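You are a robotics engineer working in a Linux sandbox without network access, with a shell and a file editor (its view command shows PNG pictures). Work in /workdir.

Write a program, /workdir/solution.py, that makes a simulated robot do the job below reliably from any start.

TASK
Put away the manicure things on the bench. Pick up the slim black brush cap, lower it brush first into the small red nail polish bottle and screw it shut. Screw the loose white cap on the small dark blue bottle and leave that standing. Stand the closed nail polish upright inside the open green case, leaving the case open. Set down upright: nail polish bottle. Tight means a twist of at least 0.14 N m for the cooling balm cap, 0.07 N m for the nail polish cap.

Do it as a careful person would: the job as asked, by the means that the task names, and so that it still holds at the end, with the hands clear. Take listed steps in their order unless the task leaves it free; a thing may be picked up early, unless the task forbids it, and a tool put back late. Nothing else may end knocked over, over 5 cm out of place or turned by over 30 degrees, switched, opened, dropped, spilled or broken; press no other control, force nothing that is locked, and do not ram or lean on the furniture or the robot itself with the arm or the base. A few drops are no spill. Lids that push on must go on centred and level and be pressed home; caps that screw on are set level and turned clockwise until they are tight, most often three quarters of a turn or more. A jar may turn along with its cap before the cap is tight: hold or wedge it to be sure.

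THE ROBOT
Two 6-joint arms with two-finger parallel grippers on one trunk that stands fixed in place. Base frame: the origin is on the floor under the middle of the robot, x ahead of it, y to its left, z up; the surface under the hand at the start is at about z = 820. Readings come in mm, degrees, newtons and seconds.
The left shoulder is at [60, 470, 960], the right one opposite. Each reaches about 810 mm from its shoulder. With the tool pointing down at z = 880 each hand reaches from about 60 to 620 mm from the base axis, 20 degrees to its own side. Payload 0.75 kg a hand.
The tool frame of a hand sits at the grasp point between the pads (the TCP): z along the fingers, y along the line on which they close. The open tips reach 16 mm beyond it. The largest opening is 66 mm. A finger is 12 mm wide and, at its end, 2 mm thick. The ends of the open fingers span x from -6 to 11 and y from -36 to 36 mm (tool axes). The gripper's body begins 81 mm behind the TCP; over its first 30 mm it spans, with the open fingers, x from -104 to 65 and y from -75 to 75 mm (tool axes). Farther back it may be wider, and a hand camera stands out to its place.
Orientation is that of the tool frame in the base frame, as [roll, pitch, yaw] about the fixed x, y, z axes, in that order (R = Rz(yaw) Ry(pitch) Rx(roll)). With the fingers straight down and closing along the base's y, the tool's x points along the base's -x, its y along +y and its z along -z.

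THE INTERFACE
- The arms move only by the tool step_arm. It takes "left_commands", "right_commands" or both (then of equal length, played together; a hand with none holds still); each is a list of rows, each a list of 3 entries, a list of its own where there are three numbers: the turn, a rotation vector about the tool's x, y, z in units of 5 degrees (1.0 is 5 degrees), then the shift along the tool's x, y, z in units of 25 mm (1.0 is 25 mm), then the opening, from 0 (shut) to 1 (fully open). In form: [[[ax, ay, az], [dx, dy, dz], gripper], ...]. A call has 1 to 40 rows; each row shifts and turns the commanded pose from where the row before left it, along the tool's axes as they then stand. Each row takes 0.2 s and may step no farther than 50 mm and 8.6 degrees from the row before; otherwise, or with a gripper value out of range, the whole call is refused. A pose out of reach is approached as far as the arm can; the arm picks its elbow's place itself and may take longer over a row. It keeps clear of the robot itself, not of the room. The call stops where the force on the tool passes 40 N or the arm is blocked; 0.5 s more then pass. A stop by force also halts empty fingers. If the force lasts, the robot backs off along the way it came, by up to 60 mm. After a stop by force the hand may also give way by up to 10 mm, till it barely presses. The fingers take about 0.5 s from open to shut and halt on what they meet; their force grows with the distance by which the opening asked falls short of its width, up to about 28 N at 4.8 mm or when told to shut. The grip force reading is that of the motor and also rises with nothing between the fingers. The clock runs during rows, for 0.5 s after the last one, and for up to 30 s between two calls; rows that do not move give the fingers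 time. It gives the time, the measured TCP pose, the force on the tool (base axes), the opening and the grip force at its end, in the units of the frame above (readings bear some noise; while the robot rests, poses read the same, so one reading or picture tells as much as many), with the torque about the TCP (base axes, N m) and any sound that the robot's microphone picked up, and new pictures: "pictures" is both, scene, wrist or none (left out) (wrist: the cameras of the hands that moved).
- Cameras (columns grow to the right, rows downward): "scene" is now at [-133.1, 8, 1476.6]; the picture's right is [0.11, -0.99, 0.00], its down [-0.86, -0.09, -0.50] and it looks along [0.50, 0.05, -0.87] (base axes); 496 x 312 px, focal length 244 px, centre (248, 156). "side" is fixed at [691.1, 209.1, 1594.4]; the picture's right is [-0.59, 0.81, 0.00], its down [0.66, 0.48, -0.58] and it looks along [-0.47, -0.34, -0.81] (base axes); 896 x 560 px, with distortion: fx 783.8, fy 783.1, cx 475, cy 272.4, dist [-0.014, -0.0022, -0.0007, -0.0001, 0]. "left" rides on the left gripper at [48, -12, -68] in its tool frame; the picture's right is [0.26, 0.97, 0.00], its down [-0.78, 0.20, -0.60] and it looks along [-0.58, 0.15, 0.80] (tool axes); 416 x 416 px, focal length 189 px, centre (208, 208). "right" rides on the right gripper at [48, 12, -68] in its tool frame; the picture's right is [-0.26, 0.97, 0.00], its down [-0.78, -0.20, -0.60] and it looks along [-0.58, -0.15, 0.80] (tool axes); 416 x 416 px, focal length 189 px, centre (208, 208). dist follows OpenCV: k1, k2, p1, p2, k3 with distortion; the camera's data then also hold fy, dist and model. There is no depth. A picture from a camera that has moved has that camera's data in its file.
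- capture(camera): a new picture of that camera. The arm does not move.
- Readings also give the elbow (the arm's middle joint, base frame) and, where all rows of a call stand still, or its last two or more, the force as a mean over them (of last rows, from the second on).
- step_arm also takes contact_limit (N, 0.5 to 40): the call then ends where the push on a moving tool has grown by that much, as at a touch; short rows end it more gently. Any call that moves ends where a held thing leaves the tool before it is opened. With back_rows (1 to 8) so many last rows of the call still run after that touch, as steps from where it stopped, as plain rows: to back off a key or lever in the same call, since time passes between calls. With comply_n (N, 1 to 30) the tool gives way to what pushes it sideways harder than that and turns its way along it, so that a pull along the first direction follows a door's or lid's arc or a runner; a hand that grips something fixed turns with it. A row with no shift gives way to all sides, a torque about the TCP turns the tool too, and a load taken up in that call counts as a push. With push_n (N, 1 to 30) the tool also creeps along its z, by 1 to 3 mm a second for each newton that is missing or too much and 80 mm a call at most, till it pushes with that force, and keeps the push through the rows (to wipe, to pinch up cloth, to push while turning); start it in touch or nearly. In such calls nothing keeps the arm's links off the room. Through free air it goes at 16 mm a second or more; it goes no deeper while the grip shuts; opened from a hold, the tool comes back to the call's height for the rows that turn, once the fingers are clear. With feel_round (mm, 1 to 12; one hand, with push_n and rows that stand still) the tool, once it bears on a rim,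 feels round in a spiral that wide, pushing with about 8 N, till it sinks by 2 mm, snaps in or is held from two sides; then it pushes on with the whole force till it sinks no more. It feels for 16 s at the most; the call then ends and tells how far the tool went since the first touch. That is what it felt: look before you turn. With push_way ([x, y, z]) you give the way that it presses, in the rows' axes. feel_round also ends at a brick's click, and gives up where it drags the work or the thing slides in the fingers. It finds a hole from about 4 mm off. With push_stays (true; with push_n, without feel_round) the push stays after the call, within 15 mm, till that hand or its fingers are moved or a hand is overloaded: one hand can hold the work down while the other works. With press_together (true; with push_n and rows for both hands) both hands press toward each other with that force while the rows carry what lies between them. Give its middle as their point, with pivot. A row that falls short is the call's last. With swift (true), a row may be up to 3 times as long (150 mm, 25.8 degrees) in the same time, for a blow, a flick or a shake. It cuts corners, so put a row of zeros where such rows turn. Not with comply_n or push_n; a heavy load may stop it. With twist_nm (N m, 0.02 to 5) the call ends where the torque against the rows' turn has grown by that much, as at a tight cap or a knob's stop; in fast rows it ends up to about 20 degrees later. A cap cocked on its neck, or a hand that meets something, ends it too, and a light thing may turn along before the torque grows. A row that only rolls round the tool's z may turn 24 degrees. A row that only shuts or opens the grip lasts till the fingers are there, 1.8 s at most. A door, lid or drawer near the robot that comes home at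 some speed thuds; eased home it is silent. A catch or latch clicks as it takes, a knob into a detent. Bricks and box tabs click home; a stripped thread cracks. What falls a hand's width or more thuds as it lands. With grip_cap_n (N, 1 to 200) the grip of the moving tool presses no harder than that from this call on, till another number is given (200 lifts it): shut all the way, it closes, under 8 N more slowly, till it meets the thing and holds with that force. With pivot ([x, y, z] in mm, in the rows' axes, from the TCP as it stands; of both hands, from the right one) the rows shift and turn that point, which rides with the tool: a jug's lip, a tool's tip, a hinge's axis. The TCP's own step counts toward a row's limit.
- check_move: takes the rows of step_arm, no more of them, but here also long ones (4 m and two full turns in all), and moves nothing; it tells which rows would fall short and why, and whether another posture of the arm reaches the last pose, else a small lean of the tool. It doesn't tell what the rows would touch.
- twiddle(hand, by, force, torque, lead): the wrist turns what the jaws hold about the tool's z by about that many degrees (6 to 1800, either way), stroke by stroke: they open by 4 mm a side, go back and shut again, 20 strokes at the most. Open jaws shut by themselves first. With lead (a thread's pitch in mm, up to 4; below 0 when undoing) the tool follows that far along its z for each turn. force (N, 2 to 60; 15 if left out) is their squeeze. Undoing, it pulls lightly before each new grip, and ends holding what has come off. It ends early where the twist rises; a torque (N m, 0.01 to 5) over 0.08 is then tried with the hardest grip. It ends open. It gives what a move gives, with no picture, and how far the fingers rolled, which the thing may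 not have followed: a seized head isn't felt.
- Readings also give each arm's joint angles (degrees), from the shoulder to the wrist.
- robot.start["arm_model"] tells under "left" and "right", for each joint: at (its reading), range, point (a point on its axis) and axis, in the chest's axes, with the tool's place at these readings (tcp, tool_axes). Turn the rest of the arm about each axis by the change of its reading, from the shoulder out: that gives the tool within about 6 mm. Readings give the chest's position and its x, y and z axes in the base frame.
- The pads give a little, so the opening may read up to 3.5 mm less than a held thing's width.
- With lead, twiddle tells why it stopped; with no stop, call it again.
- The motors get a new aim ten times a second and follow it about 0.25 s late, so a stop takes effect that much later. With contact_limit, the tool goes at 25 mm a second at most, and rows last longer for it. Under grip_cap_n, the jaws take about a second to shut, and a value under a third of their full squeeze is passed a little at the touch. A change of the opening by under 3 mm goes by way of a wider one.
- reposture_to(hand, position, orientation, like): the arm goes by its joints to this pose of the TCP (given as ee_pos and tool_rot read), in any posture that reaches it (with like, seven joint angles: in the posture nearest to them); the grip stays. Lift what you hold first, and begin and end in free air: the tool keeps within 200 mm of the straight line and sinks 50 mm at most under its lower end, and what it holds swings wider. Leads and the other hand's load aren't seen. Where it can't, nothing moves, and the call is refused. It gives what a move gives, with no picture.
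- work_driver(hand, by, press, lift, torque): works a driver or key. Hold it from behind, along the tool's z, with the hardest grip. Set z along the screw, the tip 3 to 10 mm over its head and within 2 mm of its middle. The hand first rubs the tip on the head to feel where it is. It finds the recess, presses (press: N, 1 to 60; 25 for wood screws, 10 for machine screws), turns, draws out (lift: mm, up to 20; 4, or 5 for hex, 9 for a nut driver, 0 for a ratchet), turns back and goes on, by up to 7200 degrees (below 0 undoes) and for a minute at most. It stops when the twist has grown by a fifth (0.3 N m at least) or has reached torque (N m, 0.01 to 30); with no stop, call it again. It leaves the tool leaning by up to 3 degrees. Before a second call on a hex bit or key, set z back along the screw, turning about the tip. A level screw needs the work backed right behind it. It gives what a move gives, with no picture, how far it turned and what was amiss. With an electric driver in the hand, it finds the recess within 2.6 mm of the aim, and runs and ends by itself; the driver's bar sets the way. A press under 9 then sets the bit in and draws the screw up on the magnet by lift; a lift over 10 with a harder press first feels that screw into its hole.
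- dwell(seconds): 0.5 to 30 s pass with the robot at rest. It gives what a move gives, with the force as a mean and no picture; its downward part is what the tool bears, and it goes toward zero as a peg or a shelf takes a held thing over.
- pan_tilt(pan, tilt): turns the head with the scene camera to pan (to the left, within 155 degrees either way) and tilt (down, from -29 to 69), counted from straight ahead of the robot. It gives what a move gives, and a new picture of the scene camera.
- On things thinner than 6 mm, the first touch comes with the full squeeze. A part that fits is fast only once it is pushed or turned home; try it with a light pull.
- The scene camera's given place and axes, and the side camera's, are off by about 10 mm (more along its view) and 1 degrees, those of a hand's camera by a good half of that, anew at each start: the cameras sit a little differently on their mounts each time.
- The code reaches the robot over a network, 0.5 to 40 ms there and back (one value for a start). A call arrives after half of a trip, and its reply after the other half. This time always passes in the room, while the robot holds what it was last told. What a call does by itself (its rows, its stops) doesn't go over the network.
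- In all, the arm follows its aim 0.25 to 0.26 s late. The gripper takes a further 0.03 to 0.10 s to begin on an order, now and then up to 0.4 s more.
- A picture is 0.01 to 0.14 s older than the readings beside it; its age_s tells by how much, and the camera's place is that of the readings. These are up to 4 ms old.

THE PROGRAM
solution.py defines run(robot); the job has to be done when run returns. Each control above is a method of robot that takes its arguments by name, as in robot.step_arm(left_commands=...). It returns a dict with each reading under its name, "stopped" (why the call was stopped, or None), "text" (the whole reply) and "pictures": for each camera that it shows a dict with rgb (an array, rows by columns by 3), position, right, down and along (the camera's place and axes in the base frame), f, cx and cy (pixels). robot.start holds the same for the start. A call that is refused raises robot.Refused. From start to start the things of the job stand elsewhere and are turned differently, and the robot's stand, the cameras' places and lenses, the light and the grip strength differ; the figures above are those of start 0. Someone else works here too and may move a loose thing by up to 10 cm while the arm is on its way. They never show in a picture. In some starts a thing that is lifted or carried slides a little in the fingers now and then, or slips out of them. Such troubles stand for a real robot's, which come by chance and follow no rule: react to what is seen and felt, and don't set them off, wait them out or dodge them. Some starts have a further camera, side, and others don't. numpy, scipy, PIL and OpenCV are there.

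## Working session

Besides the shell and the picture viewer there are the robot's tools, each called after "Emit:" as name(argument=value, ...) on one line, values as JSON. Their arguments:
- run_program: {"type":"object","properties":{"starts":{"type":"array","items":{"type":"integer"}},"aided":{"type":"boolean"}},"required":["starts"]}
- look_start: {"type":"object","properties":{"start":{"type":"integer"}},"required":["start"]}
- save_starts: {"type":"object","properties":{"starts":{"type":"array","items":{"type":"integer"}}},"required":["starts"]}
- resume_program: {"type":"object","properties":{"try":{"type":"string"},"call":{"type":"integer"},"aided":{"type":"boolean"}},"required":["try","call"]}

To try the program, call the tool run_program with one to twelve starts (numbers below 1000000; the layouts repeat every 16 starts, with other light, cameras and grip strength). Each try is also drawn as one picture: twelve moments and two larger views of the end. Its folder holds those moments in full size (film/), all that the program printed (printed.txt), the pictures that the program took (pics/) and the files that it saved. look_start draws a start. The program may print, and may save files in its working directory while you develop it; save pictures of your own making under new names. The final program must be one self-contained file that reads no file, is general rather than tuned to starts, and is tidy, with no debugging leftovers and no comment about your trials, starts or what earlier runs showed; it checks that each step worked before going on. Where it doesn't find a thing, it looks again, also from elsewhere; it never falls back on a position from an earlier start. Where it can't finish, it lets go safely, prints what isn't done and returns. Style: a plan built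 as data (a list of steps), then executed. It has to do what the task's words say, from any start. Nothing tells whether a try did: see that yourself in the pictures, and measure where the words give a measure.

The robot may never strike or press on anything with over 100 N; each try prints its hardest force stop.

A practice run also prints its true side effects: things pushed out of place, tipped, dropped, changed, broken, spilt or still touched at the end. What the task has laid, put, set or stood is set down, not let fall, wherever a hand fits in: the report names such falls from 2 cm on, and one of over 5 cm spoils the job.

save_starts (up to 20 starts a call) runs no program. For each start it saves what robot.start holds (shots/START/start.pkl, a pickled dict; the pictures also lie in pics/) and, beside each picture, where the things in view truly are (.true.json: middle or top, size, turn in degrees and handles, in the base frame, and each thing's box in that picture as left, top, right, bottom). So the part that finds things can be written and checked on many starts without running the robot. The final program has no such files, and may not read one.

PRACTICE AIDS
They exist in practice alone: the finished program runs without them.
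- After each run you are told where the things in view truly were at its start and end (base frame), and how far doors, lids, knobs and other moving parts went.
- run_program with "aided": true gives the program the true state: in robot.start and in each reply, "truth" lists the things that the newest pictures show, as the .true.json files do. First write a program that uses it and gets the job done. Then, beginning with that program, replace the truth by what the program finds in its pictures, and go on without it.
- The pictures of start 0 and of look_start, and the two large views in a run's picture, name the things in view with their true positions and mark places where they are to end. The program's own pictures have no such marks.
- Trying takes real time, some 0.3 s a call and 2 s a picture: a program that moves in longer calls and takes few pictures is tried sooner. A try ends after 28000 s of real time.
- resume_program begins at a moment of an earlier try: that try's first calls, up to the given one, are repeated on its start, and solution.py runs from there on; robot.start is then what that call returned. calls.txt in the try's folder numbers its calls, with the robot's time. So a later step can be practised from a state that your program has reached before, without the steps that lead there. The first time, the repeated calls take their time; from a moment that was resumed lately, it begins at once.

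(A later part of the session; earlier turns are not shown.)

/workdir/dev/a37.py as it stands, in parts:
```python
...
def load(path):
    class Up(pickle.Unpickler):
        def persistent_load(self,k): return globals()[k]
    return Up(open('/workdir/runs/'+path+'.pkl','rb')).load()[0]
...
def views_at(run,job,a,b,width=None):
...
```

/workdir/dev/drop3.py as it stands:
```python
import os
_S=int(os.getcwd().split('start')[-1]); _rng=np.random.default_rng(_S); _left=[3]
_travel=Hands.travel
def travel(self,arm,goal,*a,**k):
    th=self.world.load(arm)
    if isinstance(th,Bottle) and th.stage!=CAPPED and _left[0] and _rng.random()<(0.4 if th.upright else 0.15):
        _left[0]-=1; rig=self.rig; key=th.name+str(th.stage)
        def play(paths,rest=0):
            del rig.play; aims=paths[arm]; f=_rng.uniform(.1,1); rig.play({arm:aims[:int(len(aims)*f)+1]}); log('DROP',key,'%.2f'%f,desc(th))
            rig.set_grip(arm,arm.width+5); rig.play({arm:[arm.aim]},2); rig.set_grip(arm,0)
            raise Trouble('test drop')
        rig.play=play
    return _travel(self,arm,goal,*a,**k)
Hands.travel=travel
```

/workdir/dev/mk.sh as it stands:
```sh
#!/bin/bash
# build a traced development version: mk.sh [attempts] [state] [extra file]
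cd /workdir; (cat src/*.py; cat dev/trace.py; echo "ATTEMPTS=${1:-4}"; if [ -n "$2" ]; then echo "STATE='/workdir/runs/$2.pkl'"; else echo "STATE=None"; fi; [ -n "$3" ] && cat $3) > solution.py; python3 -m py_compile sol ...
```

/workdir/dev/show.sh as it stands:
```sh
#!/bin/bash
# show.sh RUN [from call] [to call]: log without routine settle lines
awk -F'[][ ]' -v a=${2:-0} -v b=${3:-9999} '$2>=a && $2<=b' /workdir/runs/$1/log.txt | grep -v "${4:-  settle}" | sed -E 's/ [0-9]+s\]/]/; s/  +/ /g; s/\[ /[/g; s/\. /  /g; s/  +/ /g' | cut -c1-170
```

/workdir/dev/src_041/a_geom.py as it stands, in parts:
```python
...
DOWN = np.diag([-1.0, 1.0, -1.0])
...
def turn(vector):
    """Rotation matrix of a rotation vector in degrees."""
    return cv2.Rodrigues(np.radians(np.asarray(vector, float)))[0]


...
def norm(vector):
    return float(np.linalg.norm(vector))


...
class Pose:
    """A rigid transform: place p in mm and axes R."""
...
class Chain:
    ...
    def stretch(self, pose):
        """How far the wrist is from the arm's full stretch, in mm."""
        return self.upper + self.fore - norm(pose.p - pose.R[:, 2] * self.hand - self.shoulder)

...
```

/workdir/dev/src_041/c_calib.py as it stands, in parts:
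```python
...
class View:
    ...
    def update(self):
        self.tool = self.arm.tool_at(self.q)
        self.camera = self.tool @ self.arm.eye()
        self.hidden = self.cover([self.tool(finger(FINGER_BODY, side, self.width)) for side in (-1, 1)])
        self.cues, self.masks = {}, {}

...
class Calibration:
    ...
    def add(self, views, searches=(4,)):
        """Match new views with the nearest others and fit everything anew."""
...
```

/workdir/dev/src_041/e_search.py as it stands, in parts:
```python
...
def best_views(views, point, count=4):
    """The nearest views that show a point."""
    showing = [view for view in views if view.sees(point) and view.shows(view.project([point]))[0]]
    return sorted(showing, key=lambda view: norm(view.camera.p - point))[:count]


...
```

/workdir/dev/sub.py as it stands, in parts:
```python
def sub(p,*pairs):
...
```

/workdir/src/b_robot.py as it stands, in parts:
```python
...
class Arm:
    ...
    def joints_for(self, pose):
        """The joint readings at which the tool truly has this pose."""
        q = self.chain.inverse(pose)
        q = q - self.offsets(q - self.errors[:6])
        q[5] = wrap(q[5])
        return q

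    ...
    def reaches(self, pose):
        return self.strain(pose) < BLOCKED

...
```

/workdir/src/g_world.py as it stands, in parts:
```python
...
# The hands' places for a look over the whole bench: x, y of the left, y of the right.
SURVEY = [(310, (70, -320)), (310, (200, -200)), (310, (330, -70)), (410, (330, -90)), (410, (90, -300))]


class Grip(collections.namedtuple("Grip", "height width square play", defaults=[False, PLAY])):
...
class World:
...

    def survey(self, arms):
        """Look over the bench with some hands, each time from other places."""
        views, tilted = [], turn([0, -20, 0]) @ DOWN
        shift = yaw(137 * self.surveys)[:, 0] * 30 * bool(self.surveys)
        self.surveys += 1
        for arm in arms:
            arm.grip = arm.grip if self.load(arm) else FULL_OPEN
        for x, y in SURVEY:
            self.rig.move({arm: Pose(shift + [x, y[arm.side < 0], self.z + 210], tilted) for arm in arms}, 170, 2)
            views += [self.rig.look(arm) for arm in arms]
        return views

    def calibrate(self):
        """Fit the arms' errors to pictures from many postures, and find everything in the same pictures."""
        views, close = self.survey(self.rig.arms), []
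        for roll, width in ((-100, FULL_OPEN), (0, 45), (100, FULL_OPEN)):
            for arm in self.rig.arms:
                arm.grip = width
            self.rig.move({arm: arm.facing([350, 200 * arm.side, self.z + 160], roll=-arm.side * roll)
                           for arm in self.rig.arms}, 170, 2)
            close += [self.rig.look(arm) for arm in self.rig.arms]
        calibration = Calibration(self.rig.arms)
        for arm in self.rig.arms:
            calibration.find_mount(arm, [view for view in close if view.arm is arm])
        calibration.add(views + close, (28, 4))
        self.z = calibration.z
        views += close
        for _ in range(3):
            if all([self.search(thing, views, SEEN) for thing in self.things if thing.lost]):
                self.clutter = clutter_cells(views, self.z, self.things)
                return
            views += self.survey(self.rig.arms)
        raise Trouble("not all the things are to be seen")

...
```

View /workdir/v/a.png

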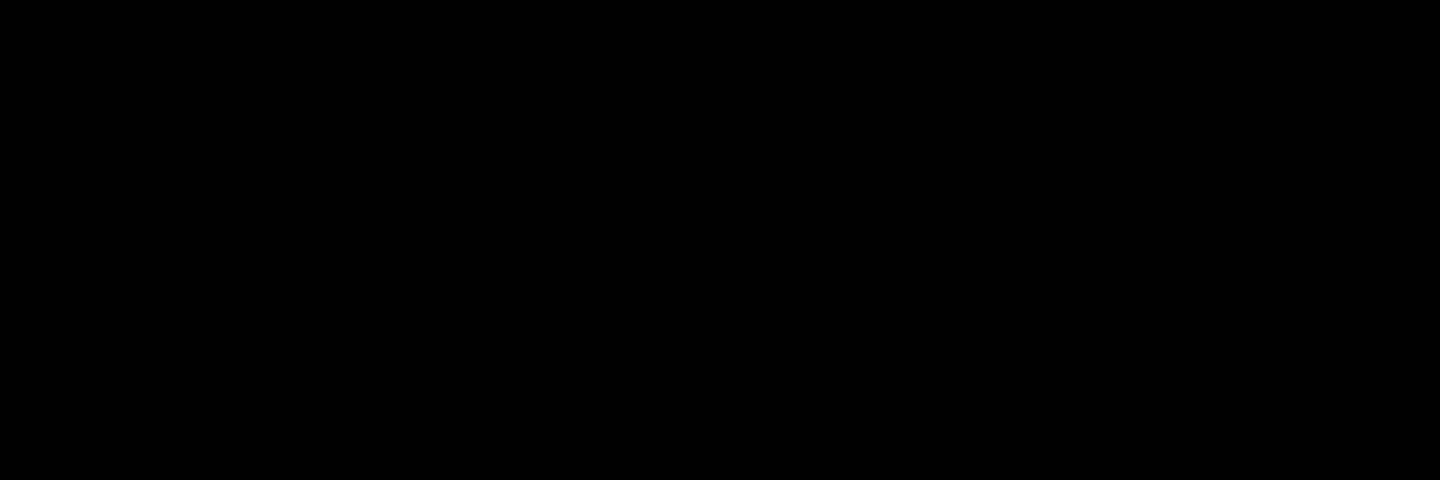

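```bash
cd /workdir/dev; cat > a58.py <<'E'
from a37 import *
run='041_start79'
job=load(run+'/state_123'); w=job.world
V0=views_at(run,job,150,165,width=66)
def views(survey,shift,tilt=-20,h=210):
    V=[]
    for x,y in survey:
        for k,arm in enumerate(job.rig.arms):
            v=copy.copy([u for u in V0 if u.arm is arm][0]); p=Pose(np.add(shift,[x,y[k],w.z+h]),turn([0,tilt,0])@DOWN)
            if not arm.reaches(p): print('unreach',p.p,arm.hand,arm.chain.stretch(p),arm.joints_for(p))
            v.q=arm.joints_for(p); v.update(); V.append(v)
    return V
def cover(V):
    for x in range(220,400,25):
        print(x,' '.join(str(sum(norm((v.camera.p-[x,y,0])[:2])<1.5*(v.camera.p[2]-w.z-13) for v in best_views(V,np.array([x,y,w.z+13]),9))) for y in range(-450,451,30)))
cover(views(SURVEY,[0,0,0])); print()
cover(views(SURVEY+[(230,(90,-290)),(230,(290,-90))],[0,0,0]))
E
python3 a58.py
```

```text
220 0 0 0 0 0 0 0 0 0 0 0 0 0 0 0 0 0 0 0 0 0 0 0 0 0 0 0 0 0 0 0
245 0 0 0 0 0 0 0 0 0 0 0 0 0 0 0 0 0 0 0 0 0 0 0 0 0 0 0 0 0 0 0
270 1 1 1 1 1 1 1 1 1 1 1 1 0 0 0 0 0 0 0 0 1 1 1 0 1 1 1 1 1 1 1
295 1 1 2 2 2 2 2 2 2 2 1 1 1 1 1 0 1 1 1 1 1 2 2 2 2 2 2 2 2 1 1
320 1 2 2 2 2 3 3 3 3 2 2 2 2 2 2 2 2 3 2 2 2 2 3 3 3 3 2 2 2 2 1
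345 2 2 2 2 3 3 3 3 3 3 3 4 3 3 3 4 3 3 3 4 3 3 3 3 3 3 3 2 2 2 2
370 3 3 3 4 3 3 3 4 4 4 5 4 3 3 3 4 3 3 3 4 5 4 4 4 3 3 3 3 3 3 3
395 3 3 3 4 4 4 5 4 4 4 5 5 5 4 4 4 4 4 5 5 5 4 4 4 4 4 4 4 3 3 3

220 1 1 1 1 1 2 2 2 1 1 1 1 1 1 1 0 1 1 1 1 1 1 1 2 2 2 1 1 1 1 1
245 1 1 1 1 2 2 2 2 2 2 2 1 1 2 2 2 2 2 1 1 2 2 2 2 2 2 2 1 1 1 1
270 2 2 2 3 3 3 3 3 3 3 3 4 3 2 2 2 2 2 3 3 3 3 3 2 3 3 3 3 2 2 2
295 2 2 4 4 4 4 4 4 4 4 3 4 4 3 3 2 3 3 4 4 3 4 4 4 4 4 4 4 4 2 2
320 2 3 4 4 4 5 5 5 5 4 5 5 5 5 4 4 4 6 5 5 5 4 5 5 5 5 4 4 4 3 2
345 3 3 3 4 5 5 5 5 5 5 6 7 6 6 5 6 5 6 6 7 6 5 5 5 5 5 5 4 3 3 3
370 4 4 4 6 5 5 5 6 6 7 8 7 6 6 6 6 6 6 6 7 8 6 6 6 5 5 5 5 4 4 4
395 4 4 4 5 6 6 7 6 6 7 8 8 8 7 7 5 7 7 8 8 8 7 6 6 5 6 6 5 4 4 4
```

```bash
cd /workdir/dev; cat > x.py <<'E'
from sub import sub
sub('src/g_world.py',
("""(410, (330, -90)), (410, (90, -300))]
""","""(410, (330, -90)), (410, (90, -300))]
NEAR_SURVEY = [(240, (290, -90)), (240, (90, -290))]
"""),
("""    def survey(self, arms):""","""    def survey(self, arms, stops=NEAR_SURVEY + SURVEY):"""),
("for x, y in SURVEY:","for x, y in stops:"),
("self.survey(self.rig.arms), []","self.survey(self.rig.arms, SURVEY), []"))
E
python3 x.py
./mk.sh 20 "" dev/drop3.py
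```

```text
(no output)
```

Emit:
run_program(starts=[82,83,84,85,86,87], aided=true)

```text
start 82: the program ran to its end; ended at 596 s after 483 calls; force stops 0; side effects: none; picture: runs/042_start82/film.png
truly, at the start (base frame, mm): nail polish bottle middle [434.0, -89.0, 837.0], turned 98.0 degrees; cooling balm bottle middle [484.0, -51.0, 854.0], turned -102.0 degrees; travel soap case top [477.0, 217.0, 823.0], turned -65.0 degrees; nail polish cap middle [450.0, -200.0, 850.0], turned -90.0 degrees; cooling balm cap middle [390.0, 0.0, 829.0], turned -90.0 degrees; travel soap case lid middle [524.0, 239.0, 887.0], turned to 120.0 degrees (shut 0.0, open 140.0); travel soap case middle [477.0, 217.0, 838.0], turned -65.0 degrees; hand soap pump middle [604.0, 250.0, 975.0], slid to -0.0 (shut 0.0, open 12.0); hand soap bottle middle [615.0, 250.0, 886.0], turned -90.0 degrees; mouthwash cap middle [605.0, 370.0, 982.0], turned -90.0 degrees; lipstick cap middle [590.0, -270.0, 871.0], turned -90.0 degrees; lipstick middle [590.0, -270.0, 853.0], turned -90.0 degrees; makeup sponge middle [605.0, -200.0, 834.0]; mouthwash bottle middle [605.0, 370.0, 904.0], turned -90.0 degrees; gel nail tip middle [690.0, 136.0, 849.0], turned -90.0 degrees; gel nail tip middle [690.0, 155.0, 849.0], turned -90.0 degrees
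truly, at the end (base frame, mm): nail polish bottle middle [474.0, 215.0, 841.0], turned 177.0 degrees; cooling balm bottle middle [485.0, -50.0, 854.0], turned -52.0 degrees; travel soap case top [477.0, 217.0, 823.0], turned -66.0 degrees; nail polish cap middle [474.0, 215.0, 862.0], turned -13.0 degrees; travel soap case lid middle [524.0, 238.0, 887.0], turned to 120.1 degrees (shut 0.0, open 140.0); travel soap case middle [477.0, 217.0, 838.0], turned -66.0 degrees; mouthwash cap middle [605.0, 370.0, 982.0], turned -90.0 degrees; mouthwash bottle middle [605.0, 370.0, 904.0], turned -90.0 degrees; hand soap pump middle [604.0, 250.0, 975.0], slid to -0.0 (shut 0.0, open 12.0); towel tongs middle [572.0, -455.0, 828.0], turned -90.0 degrees; lipstick cap middle [590.0, -270.0, 871.0], turned -90.0 degrees; lipstick middle [590.0, -270.0, 853.0], turned -90.0 degrees; sprung arm of the tongs middle [599.0, -470.0, 828.0], turned to 12.0 degrees (shut 0.0, open 12.0); toothbrush middle [575.0, 534.0, 827.0], turned -86.0 degrees; hand soap bottle middle [615.0, 250.0, 886.0], turned -90.0 degrees; cooling balm cap middle [485.0, -50.0, 882.0], turned -143.0 degrees
truly, parts that move: travel soap case lid turns from 0 (shut) to 140 (open) degrees: 120 at the start, 120 to 120.1 on the way, 120.1 at the end; hand soap pump slides from 0 (shut) to 12 (open) mm: -0 at the start, -0 to -0 on the way, -0 at the end; sprung arm of the tongs turns from 0 (shut) to 12 (open) degrees: 12 at the start, 12 to 12 on the way, 12 at the end; right bench drawer slides from 0 (shut) to 400 (open) mm: 0 at the start, 0 to 0 on the way, 0 at the end; middle bench drawer slides from 0 (shut) to 400 (open) mm: 0 at the start, 0 to 0 on the way, 0 at the end; toothbrush key slides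 from 0 (shut) to 3 (open) mm: -0 at the start, -0 to -0 on the way, -0 at the end; wax warmer dial turns from 0 (shut) to 180 (open) degrees: 0 at the start, 0 to 0 on the way, 0 at the end
Could not make room for the blue bottle: test drop.
Could not leave the blue bottle standing in its place: test drop.
Could not leave the blue bottle standing in its place: test drop.
Could not stand the nail polish in the case: a move was stopped in row 2 (left hand): the held thing left the tool; the commanded pose is now the measured one.
The job is done.

start 83: the program ran to its end; ended at 618 s after 483 calls; force stops 0; side effects: none; picture: runs/042_start83/film.png
truly, at the start (base frame, mm): nail polish bottle middle [456.0, 37.0, 837.0], turned 172.0 degrees; cooling balm bottle middle [394.0, -43.0, 854.0], turned 140.0 degrees; travel soap case top [362.0, 250.0, 823.0], turned -97.0 degrees; nail polish cap middle [400.0, -200.0, 850.0], turned -90.0 degrees; travel soap case lid middle [414.0, 244.0, 887.0], turned to 120.0 degrees (shut 0.0, open 140.0); cooling balm cap middle [340.0, 0.0, 829.0], turned -90.0 degrees; travel soap case middle [362.0, 250.0, 838.0], turned -97.0 degrees; hand soap pump middle [554.0, 250.0, 975.0], slid to -0.0 (shut 0.0, open 12.0); lipstick cap middle [540.0, -270.0, 871.0], turned -90.0 degrees; hand soap bottle middle [565.0, 250.0, 886.0], turned -90.0 degrees; makeup sponge middle [555.0, -200.0, 834.0]; mouthwash cap middle [555.0, 370.0, 982.0], turned -90.0 degrees; lipstick middle [540.0, -270.0, 853.0], turned -90.0 degrees; wax pot middle [590.0, -72.0, 864.0], turned -110.0 degrees; mouthwash bottle middle [555.0, 370.0, 904.0], turned -90.0 degrees
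truly, at the end (base frame, mm): nail polish bottle middle [360.0, 250.0, 841.0], turned -20.0 degrees; cooling balm bottle middle [395.0, -42.0, 854.0], turned -94.0 degrees; travel soap case top [362.0, 250.0, 823.0], turned -97.0 degrees; nail polish cap middle [360.0, 250.0, 862.0], turned 38.0 degrees; travel soap case lid middle [414.0, 244.0, 887.0], turned to 120.1 degrees (shut 0.0, open 140.0); travel soap case middle [362.0, 250.0, 838.0], turned -97.0 degrees; mouthwash cap middle [555.0, 370.0, 982.0], turned -90.0 degrees; mouthwash bottle middle [555.0, 370.0, 904.0], turned -90.0 degrees; hand soap pump middle [554.0, 250.0, 975.0], slid to -0.0 (shut 0.0, open 12.0); towel tongs middle [522.0, -455.0, 828.0], turned -90.0 degrees; lipstick cap middle [540.0, -270.0, 871.0], turned -90.0 degrees; lipstick middle [540.0, -270.0, 853.0], turned -90.0 degrees; sprung arm of the tongs middle [549.0, -470.0, 828.0], turned to 12.0 degrees (shut 0.0, open 12.0); hand soap bottle middle [565.0, 250.0, 886.0], turned -90.0 degrees; toothbrush middle [525.0, 534.0, 827.0], turned -86.0 degrees; makeup sponge middle [555.0, -200.0, 834.0]
truly, parts that move: travel soap case lid turns from 0 (shut) to 140 (open) degrees: 120 at the start, 120 to 120.1 on the way, 120.1 at the end; hand soap pump slides from 0 (shut) to 12 (open) mm: -0 at the start, -0 to -0 on the way, -0 at the end; sprung arm of the tongs turns from 0 (shut) to 12 (open) degrees: 12 at the start, 12 to 12 on the way, 12 at the end; toothbrush key slides from 0 (shut) to 3 (open) mm: -0 at the start, -0 to -0 on the way, -0 at the end; middle bench drawer slides from 0 (shut) to 400 (open) mm: 0 at the start, 0 to 0 on the way, 0 at the end; right bench drawer slides from 0 (shut) to 400 (open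) mm: 0 at the start, 0 to 0 on the way, 0 at the end; straightener arm turns from -9 (shut) to 0 (open) degrees: -9 at the start, -9 to -9 on the way, -9 at the end; wax warmer dial turns from 0 (shut) to 180 (open) degrees: 0 at the start, 0 to 0 on the way, 0 at the end
Could not make room for the nail polish: test drop.
Could not tighten the brush cap: test drop.
The job is done.

start 84: the program ran to its end; ended at 463 s after 343 calls; force stops 0; side effects: none; picture: runs/042_start84/film.png
truly, at the start (base frame, mm): nail polish bottle middle [462.0, -155.0, 837.0], turned 57.0 degrees; cooling balm bottle middle [391.0, -80.0, 854.0], turned 12.0 degrees; travel soap case top [395.0, 282.0, 823.0], turned -165.0 degrees; travel soap case lid middle [408.0, 232.0, 887.0], turned to 120.0 degrees (shut 0.0, open 140.0); nail polish cap middle [450.0, -200.0, 850.0], turned -90.0 degrees; travel soap case middle [395.0, 282.0, 838.0], turned -165.0 degrees; cooling balm cap middle [390.0, 0.0, 829.0], turned -90.0 degrees; lipstick cap middle [590.0, -270.0, 871.0], turned -90.0 degrees; lipstick middle [590.0, -270.0, 853.0], turned -90.0 degrees; hand soap pump middle [604.0, 250.0, 975.0], slid to -0.0 (shut 0.0, open 12.0); makeup sponge middle [605.0, -200.0, 834.0]; hand soap bottle middle [615.0, 250.0, 886.0], turned -90.0 degrees; mouthwash cap middle [605.0, 370.0, 982.0], turned -90.0 degrees; towel tongs middle [572.0, -455.0, 828.0], turned -90.0 degrees; wax pot middle [640.0, -72.0, 864.0], turned -110.0 degrees; mouthwash bottle middle [605.0, 370.0, 904.0], turned -90.0 degrees
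truly, at the end (base frame, mm): nail polish bottle middle [395.0, 284.0, 841.0], turned 121.0 degrees; cooling balm bottle middle [387.0, -81.0, 854.0], turned 133.0 degrees; travel soap case top [395.0, 282.0, 823.0], turned -165.0 degrees; nail polish cap middle [395.0, 284.0, 862.0], turned -41.0 degrees; travel soap case lid middle [409.0, 232.0, 887.0], turned to 120.1 degrees (shut 0.0, open 140.0); travel soap case middle [395.0, 282.0, 838.0], turned -165.0 degrees; mouthwash cap middle [605.0, 370.0, 982.0], turned -90.0 degrees; mouthwash bottle middle [605.0, 370.0, 904.0], turned -90.0 degrees; hand soap pump middle [604.0, 250.0, 975.0], slid to -0.0 (shut 0.0, open 12.0); cooling balm cap middle [387.0, -81.0, 882.0], turned -179.0 degrees; towel tongs middle [572.0, -455.0, 828.0], turned -90.0 degrees; lipstick cap middle [590.0, -270.0, 871.0], turned -90.0 degrees; lipstick middle [590.0, -270.0, 853.0], turned -90.0 degrees; sprung arm of the tongs middle [599.0, -470.0, 828.0], turned to 12.0 degrees (shut 0.0, open 12.0); toothbrush middle [575.0, 534.0, 827.0], turned -86.0 degrees; hand soap bottle middle [615.0, 250.0, 886.0], turned -90.0 degrees
truly, parts that move: travel soap case lid turns from 0 (shut) to 140 (open) degrees: 120 at the start, 120 to 120.1 on the way, 120.1 at the end; hand soap pump slides from 0 (shut) to 12 (open) mm: -0 at the start, -0 to -0 on the way, -0 at the end; sprung arm of the tongs turns from 0 (shut) to 12 (open) degrees: 12 at the start, 12 to 12 on the way, 12 at the end; middle bench drawer slides from 0 (shut) to 400 (open) mm: 0 at the start, 0 to 0 on the way, 0 at the end; toothbrush key slides from 0 (shut) to 3 (open) mm: -0 at the start, -0 to -0 on the way, -0 at the end; wax warmer dial turns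 from 0 (shut) to 180 (open) degrees: 0 at the start, 0 to 0 on the way, 0 at the end; right bench drawer slides from 0 (shut) to 400 (open) mm: 0 at the start, 0 to 0 on the way, 0 at the end; straightener arm turns from -9 (shut) to 0 (open) degrees: -9 at the start, -9 to -9 on the way, -9 at the end
Could not make room for the nail polish: the fingers missed the nail polish.
The job is done.

start 85: the program ran to its end; ended at 748 s after 564 calls; force stops 0; side effects: none; picture: runs/042_start85/film.png
truly, at the start (base frame, mm): nail polish bottle middle [347.0, -192.0, 837.0], turned -17.0 degrees; cooling balm bottle middle [415.0, -32.0, 854.0], turned -173.0 degrees; travel soap case top [433.0, 166.0, 823.0], turned -99.0 degrees; travel soap case lid middle [484.0, 158.0, 887.0], turned to 120.0 degrees (shut 0.0, open 140.0); travel soap case middle [433.0, 166.0, 838.0], turned -99.0 degrees; hand soap pump middle [554.0, 250.0, 975.0], slid to -0.0 (shut 0.0, open 12.0); nail polish cap middle [400.0, -200.0, 850.0], turned -90.0 degrees; cooling balm cap middle [340.0, 0.0, 829.0], turned -90.0 degrees; hand soap bottle middle [565.0, 250.0, 886.0], turned -90.0 degrees; mouthwash cap middle [555.0, 370.0, 982.0], turned -90.0 degrees; mouthwash bottle middle [555.0, 370.0, 904.0], turned -90.0 degrees; gel nail tip middle [640.0, 155.0, 849.0], turned -90.0 degrees; gel nail tip middle [640.0, 174.0, 849.0], turned -90.0 degrees; gel nail tip middle [640.0, 136.0, 849.0], turned -90.0 degrees; gel nail tip middle [640.0, 193.0, 849.0], turned -90.0 degrees; lipstick cap middle [540.0, -270.0, 871.0], turned -90.0 degrees
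truly, at the end (base frame, mm): nail polish bottle middle [431.0, 167.0, 841.0], turned 174.0 degrees; cooling balm bottle middle [414.0, -32.0, 854.0], turned -8.0 degrees; travel soap case top [433.0, 166.0, 823.0], turned -99.0 degrees; mouthwash cap middle [555.0, 370.0, 982.0], turned -90.0 degrees; nail polish cap middle [431.0, 167.0, 862.0], turned 86.0 degrees; mouthwash bottle middle [555.0, 370.0, 904.0], turned -90.0 degrees; hand soap pump middle [554.0, 250.0, 975.0], slid to -0.0 (shut 0.0, open 12.0); towel tongs middle [522.0, -455.0, 828.0], turned -90.0 degrees; travel soap case middle [433.0, 166.0, 838.0], turned -99.0 degrees; travel soap case lid middle [484.0, 157.0, 887.0], turned to 120.1 degrees (shut 0.0, open 140.0); lipstick cap middle [540.0, -270.0, 871.0], turned -90.0 degrees; hand soap bottle middle [565.0, 250.0, 886.0], turned -90.0 degrees; lipstick middle [540.0, -270.0, 853.0], turned -90.0 degrees; toothbrush middle [525.0, 534.0, 827.0], turned -86.0 degrees; sprung arm of the tongs middle [548.0, -470.0, 828.0], turned to 12.0 degrees (shut 0.0, open 12.0); makeup sponge middle [555.0, -200.0, 834.0]
truly, parts that move: travel soap case lid turns from 0 (shut) to 140 (open) degrees: 120 at the start, 120 to 120.1 on the way, 120.1 at the end; hand soap pump slides from 0 (shut) to 12 (open) mm: -0 at the start, -0 to -0 on the way, -0 at the end; sprung arm of the tongs turns from 0 (shut) to 12 (open) degrees: 12 at the start, 12 to 12 on the way, 12 at the end; toothbrush key slides from 0 (shut) to 3 (open) mm: -0 at the start, -0 to -0 on the way, -0 at the end; right bench drawer slides from 0 (shut) to 400 (open) mm: 0 at the start, 0 to 0 on the way, 0 at the end; wax warmer dial turns from 0 (shut) to 180 (open)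 degrees: 0 at the start, 0 to 0 on the way, 0 at the end; middle bench drawer slides from 0 (shut) to 400 (open) mm: 0 at the start, 0 to 0 on the way, 0 at the end; straightener arm turns from -9 (shut) to 0 (open) degrees: -9 at the start, -9 to -9 on the way, -9 at the end
Could not tighten the brush cap: test drop.
Could not right what has fallen: no hand can get at the nail polish.
Could not tighten the white cap: test drop.
Could not right what has fallen: test drop.
The job is done.

start 86: the program ran to its end; ended at 991 s after 776 calls; force stops 0; side effects: none; picture: runs/042_start86/film.png
truly, at the start (base frame, mm): nail polish bottle middle [339.0, -17.0, 837.0], turned 13.0 degrees; cooling balm bottle middle [538.0, 101.0, 854.0], turned 39.0 degrees; travel soap case top [376.0, 307.0, 823.0], turned -49.0 degrees; nail polish cap middle [400.0, -150.0, 850.0], turned -90.0 degrees; cooling balm cap middle [340.0, 50.0, 829.0], turned -90.0 degrees; lipstick cap middle [540.0, -220.0, 871.0], turned -90.0 degrees; makeup sponge middle [555.0, -150.0, 834.0]; travel soap case lid middle [415.0, 341.0, 887.0], turned to 120.0 degrees (shut 0.0, open 140.0); lipstick middle [540.0, -220.0, 853.0], turned -90.0 degrees; hand soap pump middle [554.0, 300.0, 975.0], slid to -0.0 (shut 0.0, open 12.0); travel soap case middle [376.0, 307.0, 838.0], turned -49.0 degrees; wax pot middle [590.0, -22.0, 864.0], turned -110.0 degrees; mouthwash cap middle [555.0, 420.0, 982.0], turned -90.0 degrees; hand soap bottle middle [565.0, 300.0, 886.0], turned -90.0 degrees; face cream lid middle [680.0, -170.0, 866.0], turned -90.0 degrees; face cream jar middle [680.0, -170.0, 844.0], turned -90.0 degrees
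truly, at the end (base frame, mm): nail polish bottle middle [375.0, 305.0, 841.0], turned 73.0 degrees; cooling balm bottle middle [537.0, 97.0, 854.0], turned 53.0 degrees; travel soap case top [376.0, 307.0, 823.0], turned -49.0 degrees; nail polish cap middle [375.0, 305.0, 862.0], turned -45.0 degrees; travel soap case lid middle [415.0, 341.0, 887.0], turned to 120.1 degrees (shut 0.0, open 140.0); travel soap case middle [376.0, 307.0, 838.0], turned -49.0 degrees; mouthwash cap middle [555.0, 420.0, 982.0], turned -90.0 degrees; hand soap pump middle [554.0, 300.0, 975.0], slid to -0.0 (shut 0.0, open 12.0); mouthwash bottle middle [555.0, 420.0, 904.0], turned -90.0 degrees; towel tongs middle [522.0, -405.0, 828.0], turned -90.0 degrees; hand soap bottle middle [565.0, 300.0, 886.0], turned -90.0 degrees; sprung arm of the tongs middle [549.0, -420.0, 828.0], turned to 12.0 degrees (shut 0.0, open 12.0); lipstick cap middle [540.0, -220.0, 871.0], turned -90.0 degrees; lipstick middle [540.0, -220.0, 853.0], turned -90.0 degrees; right bench drawer middle [460.0, -348.0, 669.0], slid to 0.0 (shut 0.0, open 400.0); cooling balm cap middle [537.0, 97.0, 882.0], turned 50.0 degrees
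truly, parts that move: travel soap case lid turns from 0 (shut) to 140 (open) degrees: 120 at the start, 120 to 120.1 on the way, 120.1 at the end; hand soap pump slides from 0 (shut) to 12 (open) mm: -0 at the start, -0 to -0 on the way, -0 at the end; sprung arm of the tongs turns from 0 (shut) to 12 (open) degrees: 12 at the start, 12 to 12 on the way, 12 at the end; right bench drawer slides from 0 (shut) to 400 (open) mm: 0 at the start, 0 to 0 on the way, 0 at the end; toothbrush key slides from 0 (shut) to 3 (open) mm: -0 at the start, -0 to -0 on the way, -0 at the end; middle bench drawer slides from 0 (shut) to 400 (open) mm: 0 at the start, 0 to 0 on the way, 0 at the end; wax warmer dial turns from 0 (shut) to 180 (open) degrees: 0 at the start, 0 to 0 on the way, 0 at the end; nail lamp key slides from 0 (shut) to 3 (open) mm: -0 at the start, -0 to -0 on the way, -0 at the end
Could not make room for the blue bottle: a move was stopped in row 27 (left hand): the held thing left the tool; the commanded pose is now the measured one.
Could not right what has fallen: a move was stopped in row 18 (left hand): the held thing left the tool; the commanded pose is now the measured one.
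Could not tighten the white cap: test drop.
Could not right what has fallen: test drop.
Could not tighten the white cap: a move was stopped in row 10 (left hand): the held thing left the tool; the commanded pose is now the measured one.
Could not leave the blue bottle standing in its place: test drop.
The job is done.

start 87: the program ran to its end; ended at 643 s after 482 calls; force stops 0; side effects: bench polish was dropped, not set down; picture: runs/042_start87/film.png
truly, at the start (base frame, mm): nail polish bottle middle [416.0, -96.0, 837.0], turned -74.0 degrees; cooling balm bottle middle [369.0, 121.0, 854.0], turned 98.0 degrees; travel soap case top [393.0, 254.0, 823.0], turned 38.0 degrees; nail polish cap middle [400.0, -150.0, 850.0], turned -90.0 degrees; travel soap case lid middle [361.0, 295.0, 887.0], turned to 120.0 degrees (shut 0.0, open 140.0); cooling balm cap middle [340.0, 50.0, 829.0], turned -90.0 degrees; hand soap pump middle [554.0, 300.0, 975.0], slid to -0.0 (shut 0.0, open 12.0); travel soap case middle [393.0, 254.0, 838.0], turned 38.0 degrees; lipstick cap middle [540.0, -220.0, 871.0], turned -90.0 degrees; makeup sponge middle [555.0, -150.0, 834.0]; mouthwash cap middle [555.0, 420.0, 982.0], turned -90.0 degrees; lipstick middle [540.0, -220.0, 853.0], turned -90.0 degrees; wax pot middle [590.0, -22.0, 864.0], turned -110.0 degrees; hand soap bottle middle [565.0, 300.0, 886.0], turned -90.0 degrees; mouthwash bottle middle [555.0, 420.0, 904.0], turned -90.0 degrees; face cream lid middle [680.0, -170.0, 866.0], turned -90.0 degrees
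truly, at the end (base frame, mm): nail polish bottle middle [372.0, 240.0, 841.0], turned -48.0 degrees; cooling balm bottle middle [370.0, 121.0, 854.0], turned -154.0 degrees; travel soap case top [392.0, 248.0, 823.0], turned 41.0 degrees; travel soap case lid middle [358.0, 287.0, 887.0], turned to 121.3 degrees (shut 0.0, open 140.0); nail polish cap middle [372.0, 240.0, 862.0], turned 162.0 degrees; travel soap case middle [392.0, 248.0, 838.0], turned 41.0 degrees; mouthwash cap middle [555.0, 420.0, 982.0], turned -90.0 degrees; hand soap pump middle [554.0, 300.0, 975.0], slid to -0.0 (shut 0.0, open 12.0); mouthwash bottle middle [555.0, 420.0, 904.0], turned -90.0 degrees; cooling balm cap middle [370.0, 121.0, 882.0], turned -70.0 degrees; towel tongs middle [522.0, -405.0, 828.0], turned -90.0 degrees; hand soap bottle middle [565.0, 300.0, 886.0], turned -90.0 degrees; sprung arm of the tongs middle [549.0, -420.0, 828.0], turned to 12.0 degrees (shut 0.0, open 12.0); lipstick cap middle [540.0, -220.0, 871.0], turned -90.0 degrees; lipstick middle [540.0, -220.0, 853.0], turned -90.0 degrees; toothbrush middle [525.0, 584.0, 827.0], turned -86.0 degrees
truly, parts that move: travel soap case lid turns from 0 (shut) to 140 (open) degrees: 120 at the start, 120 to 121.3 on the way, 121.3 at the end; hand soap pump slides from 0 (shut) to 12 (open) mm: -0 at the start, -0 to -0 on the way, -0 at the end; sprung arm of the tongs turns from 0 (shut) to 12 (open) degrees: 12 at the start, 12 to 12 on the way, 12 at the end; toothbrush key slides from 0 (shut) to 3 (open) mm: -0 at the start, -0 to -0 on the way, -0 at the end; wax warmer dial turns from 0 (shut) to 180 (open) degrees: 0 at the start, 0 to 0 on the way, 0 at the end; right bench drawer slides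 from 0 (shut) to 400 (open) mm: 0 at the start, 0 to 0 on the way, 0 at the end; middle bench drawer slides from 0 (shut) to 400 (open) mm: 0 at the start, 0 to 0 on the way, 0 at the end
Could not set the nail polish down: the nail polish is not as it was.
Could not stand the nail polish in the case: test drop.
Could not right what has fallen: a move was stopped in row 2 (left hand): the held thing left the tool; the commanded pose is now the measured one.
Could not stand the nail polish in the case: test drop.
The job is done.
```

```bash
cd /workdir; dev/sum.sh '042_*'; dev/show.sh 042_start84 24 60 xxx | cut -c1-150
```

```text
042_start82 turn 166+14 turn 248+22 | T n28 T17 T n19 T42 | enter TFFFT lower TTTTTTTT regrip 2 minfit 0.37 [157] test drop [334] test drop [338] test drop [411] the held thing left the tool; the comma [411] the held thing left the tool; the comma
042_start83 turn 164+16 turn 248+22 | T n34 T23 T n21 T38 | enter TFFFT lower TTTTTTT regrip 0 minfit 0.46 [41] test drop [136] test drop
042_start84 turn 167+14 turn 247+23 | T n11 T24 T n20 T45 | enter TT lower TTTTTT regrip 1 minfit 0.63 [33] the fingers missed the nail polish
042_start85 turn 165+15 turn 248+23 | T n19 T22 T n19 T36 | enter TFFT lower TTTTTTTTT regrip 0 minfit 0.55 [70] test drop [93] no hand can get at the nail polish [324] test drop [360] test drop
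042_start86 turn 166+14 turn 246+24 | T n16 T24 T n25 T43 | enter TFFFT lower TTTTTTTTT regrip 0 minfit 0.52 [135] the held thing left the tool; the comma [135] the held thing left the tool; the comma [174] the held thing left the tool; the comma [174] the held thing left the tool; the comma [422] test drop [483] test drop [609] the held thing left the tool; the comma [609] the held thing left the tool; the comma [709] test drop
042_start87 turn 166+14 turn 247+23 | T n12 T30 T n18 T49 | enter TFT lower TTTTTT regrip 1 minfit 0.00 [155] the nail polish is not as it was [315] thud [317] test drop [357] the held thing left the tool; the comma [357] the held thing left the tool; the comma [432][432 574s] MOVED travel soap case lid [3 [434] test drop
[24] search True 16 nail polish [460 -155.1 0 ] tilt0.0 | err[-2 -0.1 2.1] tilt0 yaw57.0
[24] search True 16 blue bottle [389 -80.2 0 ] tilt0.0 | err[-2 -0.2 1.2] tilt0 yaw12.0
[24] search True 16 brush cap [447.6 -200.4 0 ] tilt0.0 | err[-2.4 -0.4 1.2] tilt0 yaw-90.0
[24] search True 16 white cap [387.8 -0 0 ] tilt0.0 | err[-2.2 -0 1 ] tilt0 yaw-90.0
[24] search True 16 green case [394.2 281.3 0 ] tilt0.0 | err[-0.8 -0.7 1.3] tilt0 yaw-165.0
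[24] z 821.3 [-2 -0.2 1.3] 5s
[24] == (from 0) look over the bench rel 147 102
[24] plan nail polish right lean0 q6 159 h16 18.0 1.9s
[25] travel l [291.6 378.1 201.4] q6 -2 F[11 -6 4.] w66.1 off [1.6 -1.9 1.4] 0.1s
[26] travel r [462 -152.8 87.7] q6 159 F[3 2 6.] w43.9 off [2 2.3 4.7] 0.1s
[27] fit 1.00 nail polish [459.8 -155 0 ] tilt0.0 | err[-0.2 0.2 0.8] tilt0 yaw57.0 
[28] settle r [459.9 -154.6 81.9] q6 157 F[2 3 6.] w43.9 off [0.1 0.4 -1.1]
[29] settle r [459.5 -155.1 32.1] q6 157 F[3 2 6.] w43.9 off [-0.3 -0.1 0.1]
[30] settle r [459.6 -154.8 23.5] q6 157 F[3 3 6.] w43.9 off [-0.2 0.2 0.5]
[31] grip r [459.5 -155.4 21.9] q6 157 F[2 1 5.] w0.0
[32] grip r [458.8 -155.5 20.9] q6 157 F[0 0 4.] w44.8
[33] TROUBLE make room for the nail polish : the fingers missed the nail polish
[33] == (from 24) make room for the nail polish rel 154 102
[34] travel r [289.4 -381.3 206.1] q6 -3 F[10 5 3.] w44.8 off [-0.6 -1.3 6.1] 0.1s
[55] search True 14 nail polish [522.6 -157.6 0 ] tilt0.0 | err[-0.4 -0.4 0.8] tilt0 yaw64.0
[55] search True 14 blue bottle [389 -80.1 0 ] tilt0.0 | err[0 0 -0.1] tilt0 yaw12.0
[55] search True 14 brush cap [447.6 -200.3 0 ] tilt0.0 | err[-0.4 -0.1 -0.1] tilt0 yaw-90.0
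[55] search True 14 white cap [387.9 -0.1 0 ] tilt0.0 | err[-0.1 0.1 -0.3] tilt0 yaw-90.0
[55] search True 14 green case [394.3 281.2 0 ] tilt0.0 | err[1.3 -0.6 0 ] tilt0 yaw-165.0
[55] == (from 33) find the things rel 154 102
[55] plan nail polish right lean36 q6 91 h16 18.0 1.9s
[56] travel l [293 379.2 203.3] q6 -3 F[11 -6 5.] w66.1 off [3 -0.8 3.3] 0.0s
[57] travel r [490.8 -140.2 69.9] q6 90 F[1 3 5.] w44.8 off [3.7 0.3 -0.3] 0.1s
[58] fit 0.94 nail polish [522 -156.8 0 ] tilt0.0 | err[-1 0.4 0.8] tilt0 yaw64.0 
[59] settle r [485.5 -142.8 62.6] q6 89 F[11 13 -4.] w44.8 off [-0.4 -1.7 -7.7]
```

```bash
cd /workdir; dev/show.sh 042_start87 140 182 | cut -c1-150; echo; dev/show.sh 042_start87 345 358 | cut -c1-150; echo; dev/show.sh 042_start86 118 176 | grep -v "search True.*\(polish\|white\|green\)"| cut -c1-150; echo;  dev/show.sh 042_start86 595 610 | cut -c1-150; echo; dev/show.sh 042_start82 395 412 | cut -c1-150
```

```text
[140] tight True r [361.5 16.8 107 ] q6 -139 F[-6 -7 -0.] w13.7 5 2 3 8 10 7 11 37 45 36 14 35 [-175.0, 27.0]
[141] grip l [354.2 53 78.3] q6 96 F[1 -1 -1.] w45.0
[142] == (from 101) tighten the brush cap rel 155 188
[143] travel l [289.2 379.2 202.1] q6 1 F[10 -5 2.] w45.0 off [-0.8 -0.8 2.1] 0.1s
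[144] travel r [316 -22.3 85.5] q6 3 F[-11 -21 -4.] w13.7 off [0.7 -1.4 -2.2] 0.1s
[145] fit 0.65 nail polish [317.8 -19 26 ] tilt2.3 inhand[-1.6 0.5 -0.3] a3.0 w13.7 | err[7.8 9.9 -0.3] tilt19 yaw72.0 
[152] lower True foot 2.3 r [314 -20 61.8] q6 3 F[7 14 12.] w13.6
[153] grip r [313.9 -20 62 ] q6 3 F[1 1 0.] w33.0
[155] search True 1 nail polish [301.2 -34.8 0 ] tilt0.0 | err[-0.3 0.5 0.8] tilt0 yaw70.0
[155] fit 0.00 nail polish [301.2 -34.8 0 ] tilt0.0 | err[-0.3 0.5 0.8] tilt0 yaw70.0 FAIL
[155] TROUBLE set the nail polish down : the nail polish is not as it was
[155] == (from 142) set the nail polish down rel 150 188
[155] plan white cap left lean0 q6 -3 h11 18.0 0.8s
[156] travel r [292.6 -378.7 203.8] q6 -2 F[11 5 4.] w33.0 off [2.6 1.3 3.8] 0.0s
[157] travel l [344.5 48.4 75.5] q6 -3 F[3 -3 6.] w41.1 off [0.3 -0.2 -2.5] 0.1s
[158] fit 0.83 white cap [344.4 48.1 0 ] tilt0.0 | err[-0.1 -0.6 -0.3] tilt0 yaw-90.0 
[167] grip l [345 47.1 18.1] q6 -3 F[-12 17 1.] w21.7
[170] travel l [372.4 119.8 108.9] q6 169 F[14 -15 -1.] w21.7 off [-0.8 -0.9 1 ] 0.3s
[171] fit 0.94 blue bottle [373.9 120.2 0 ] tilt0.0 | err[0.4 0.5 -0.1] tilt0 yaw98.0 
[172] travel r [208.8 65.2 65.8] q6 97 F[-1 5 5.] w65.9 off [1.4 -0.9 -4.2] 0.1s
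[174] fit 0.92 white cap [371.1 122.7 91.8] tilt0.7 inhand[-0.2 0 0.1] a0.8 w21.7 | err[-0.4 1.1 -0.5] tilt1 yaw91.0 
[174] fit 0.94 blue bottle [373.9 120.4 0 ] tilt0.0 | err[0.4 0.7 -0.1] tilt0 yaw98.0 
[174] pair w [-2.8 1.3 -24.4] [-2.7 0.7]
[182] fit 0.91 white cap [373.1 122.1 71.2] tilt1.7 inhand[-0.2 -0 -0.2] a0.8 w21.7 | err[0.5 0.6 -0.2] tilt2 yaw91.0 
[182] fit 0.96 blue bottle [374 120.3 0 ] tilt0.0 | err[0.5 0.6 -0.1] tilt0 yaw98.0 
[182] pair w [-1.9 -0.1 -3.3] [-2.2 -0.2]

[355] grip l [322.5 135.1 20.8] q6 69 F[5 -7 4.] w27.8
[357] STOP stopped in row 2 (left hand): the held thing left the tool; the commanded pose is now the measured one
[357] TROUBLE right what has fallen : a move was stopped in row 2 (left hand): the held thing left the tool; the commanded pose is now the measured on
[357] == (from 340) right what has fallen rel 182 276

[120] lower True foot 1.2 r [314.6 -19.6 56.4] q6 -1 F[1 3 8.] w14.0
[121] grip r [314.6 -19.8 56.1] q6 -1 F[2 3 4.] w32.9
[123] fit 0.95 nail polish [315.2 -19.2 0 ] tilt0.0 | err[0.3 1.1 0.8] tilt0 yaw48.0 
[123] == (from 110) set the nail polish down rel 119 129
[123] plan blue bottle left lean24 q6 149 h21 18.0 0.7s
[124] travel r [290.2 -382.8 204.6] q6 -8 F[10 5 3.] w32.9 off [0.2 -2.8 4.6] 0.0s
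[125] travel l [526.5 125.4 79.8] q6 149 F[3 -3 6.] w49.5 off [0.7 -0.8 -2.4] 0.1s
[126] search False 1 blue bottle [538.6 102.6 0 ] tilt0.0 | err[-0.3 -0.1 -0.1] tilt0 yaw39.0
[126] fit 0.66 blue bottle [538.6 102.6 0 ] tilt0.0 | err[-0.3 -0.1 -0.1] tilt0 yaw39.0 
[131] grip l [538.4 103.9 26.4] q6 150 F[-16 11 1.] w30.9
[135] STOP stopped in row 27 (left hand): the held thing left the tool; the commanded pose is now the measured one
[135] travel l [506.7 129.6 132.6] q6 38 F[-6 3 -0.] w0.0 off [32.4 -19.3 78.3] 0.2s
[135] TROUBLE make room for the blue bottle : a move was stopped in row 27 (left hand): the held thing left the tool; the commanded pose is now the me
[135] == (from 123) make room for the blue bottle rel 119 66
[137] travel l [290.6 380.3 205.9] q6 2 F[10 -5 4.] w0.0 off [0.6 0.3 5.9] 0.1s
[158] search True 14 blue bottle [540.6 148 15.8] tilt90.0 | err[0.3 1.3 -0.2] tilt90 yaw-24.0
[158] == (from 135) find the things rel 119 66
[158] plan blue bottle left lean96 q6 -70 h16 18.0 0.1s
[159] travel r [291.1 -381.4 199.5] q6 -6 F[10 6 3.] w66.0 off [1.1 -1.4 -0.5] 0.0s
[160] travel l [527.5 161.1 85.9] q6 -70 F[3 -2 6.] w49.1 off [0.5 -2 0.9] 0.1s
[161] fit 0.71 blue bottle [539.7 147.7 15.8] tilt90.0 | err[-0.7 1.1 -0.2] tilt90 yaw-24.0 
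[171] grip l [542.7 161.8 27.4] q6 -69 F[-10 8 0.] w30.6
[173] meeting [356 70.2 894.8] 0.1s
[174] STOP stopped in row 18 (left hand): the held thing left the tool; the commanded pose is now the measured one
[174] travel l [455.4 119.4 70.2] q6 21 F[-14 9 -2.] w0.0 off [99.4 49.2 -3.9] 0.1s
[174] TROUBLE right what has fallen : a move was stopped in row 18 (left hand): the held thing left the tool; the commanded pose is now the measured o
[174] == (from 158) right what has fallen rel 119 145
[176] travel l [291.1 381.4 208.4] q6 1 F[10 -5 4.] w0.0 off [1.1 1.4 8.4] 0.1s

[596] fit 0.86 blue bottle [475.6 149.1 0 ] tilt0.0 | err[-0.3 0.3 -0.1] tilt0 yaw73.0 
[596] == (from 571) make room for the blue bottle rel 119 338
[596] plan blue bottle left lean0 q6 161 h64 18.0 0.0s
[597] travel l [475 151.1 136.2] q6 161 F[-19 15 -6.] w40.5 off [-0.6 2.1 5.2] 0.1s
[598] fit 0.86 blue bottle [476.3 149 0 ] tilt0.0 | err[0.4 0.2 -0.1] tilt0 yaw73.0 
[605] grip l [477.1 148.3 70.8] q6 161 F[-19 14 -0.] w21.7
[608] meeting [360.7 85.1 931.1] 0.3s
[609] STOP stopped in row 10 (left hand): the held thing left the tool; the commanded pose is now the measured one
[609] travel l [392 103.2 118.1] q6 172 F[-14 8 -2.] w0.0 off [31.2 18.1 7.7] 0.1s
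[609] TROUBLE tighten the white cap : a move was stopped in row 10 (left hand): the held thing left the tool; the commanded pose is now the measured o
[609] == (from 596) tighten the white cap rel 119 338

[396] lower True foot 2.1 r [486.5 -50.7 30.8] q6 -4 F[-3 -4 5.] w30.7
[397] grip r [486.4 -50.7 30.5] q6 -4 F[-4 -4 3.] w49.6
[399] fit 0.82 blue bottle [487.8 -50.1 0 ] tilt0.0 | err[0.5 -0.6 -0.1] tilt0 yaw-52.0 
[399] == (from 369) leave the blue bottle standing in its place rel 189 91
[399] plan nail polish left lean0 q6 7 h53 18.0 1.8s
[400] travel r [291.7 -380.7 203.7] q6 -7 F[11 6 3.] w49.6 off [1.7 -0.7 3.7] 0.0s
[401] travel l [319.9 8.3 122.1] q6 8 F[5 -10 5.] w32.4 off [4.6 -0.6 2.1] 0.0s
[402] fit 0.93 nail polish [315.7 8.9 0 ] tilt0.0 | err[0.3 -0.6 0.8] tilt0 yaw149.0 
[409] grip l [315.2 9 59.6] q6 12 F[-4 8 1.] w14.2
[411] STOP stopped in row 2 (left hand): the held thing left the tool; the commanded pose is now the measured one
[411] TROUBLE stand the nail polish in the case : a move was stopped in row 2 (left hand): the held thing left the tool; the commanded pose is now the
[411] == (from 399) stand the nail polish in the case rel 190 91
```

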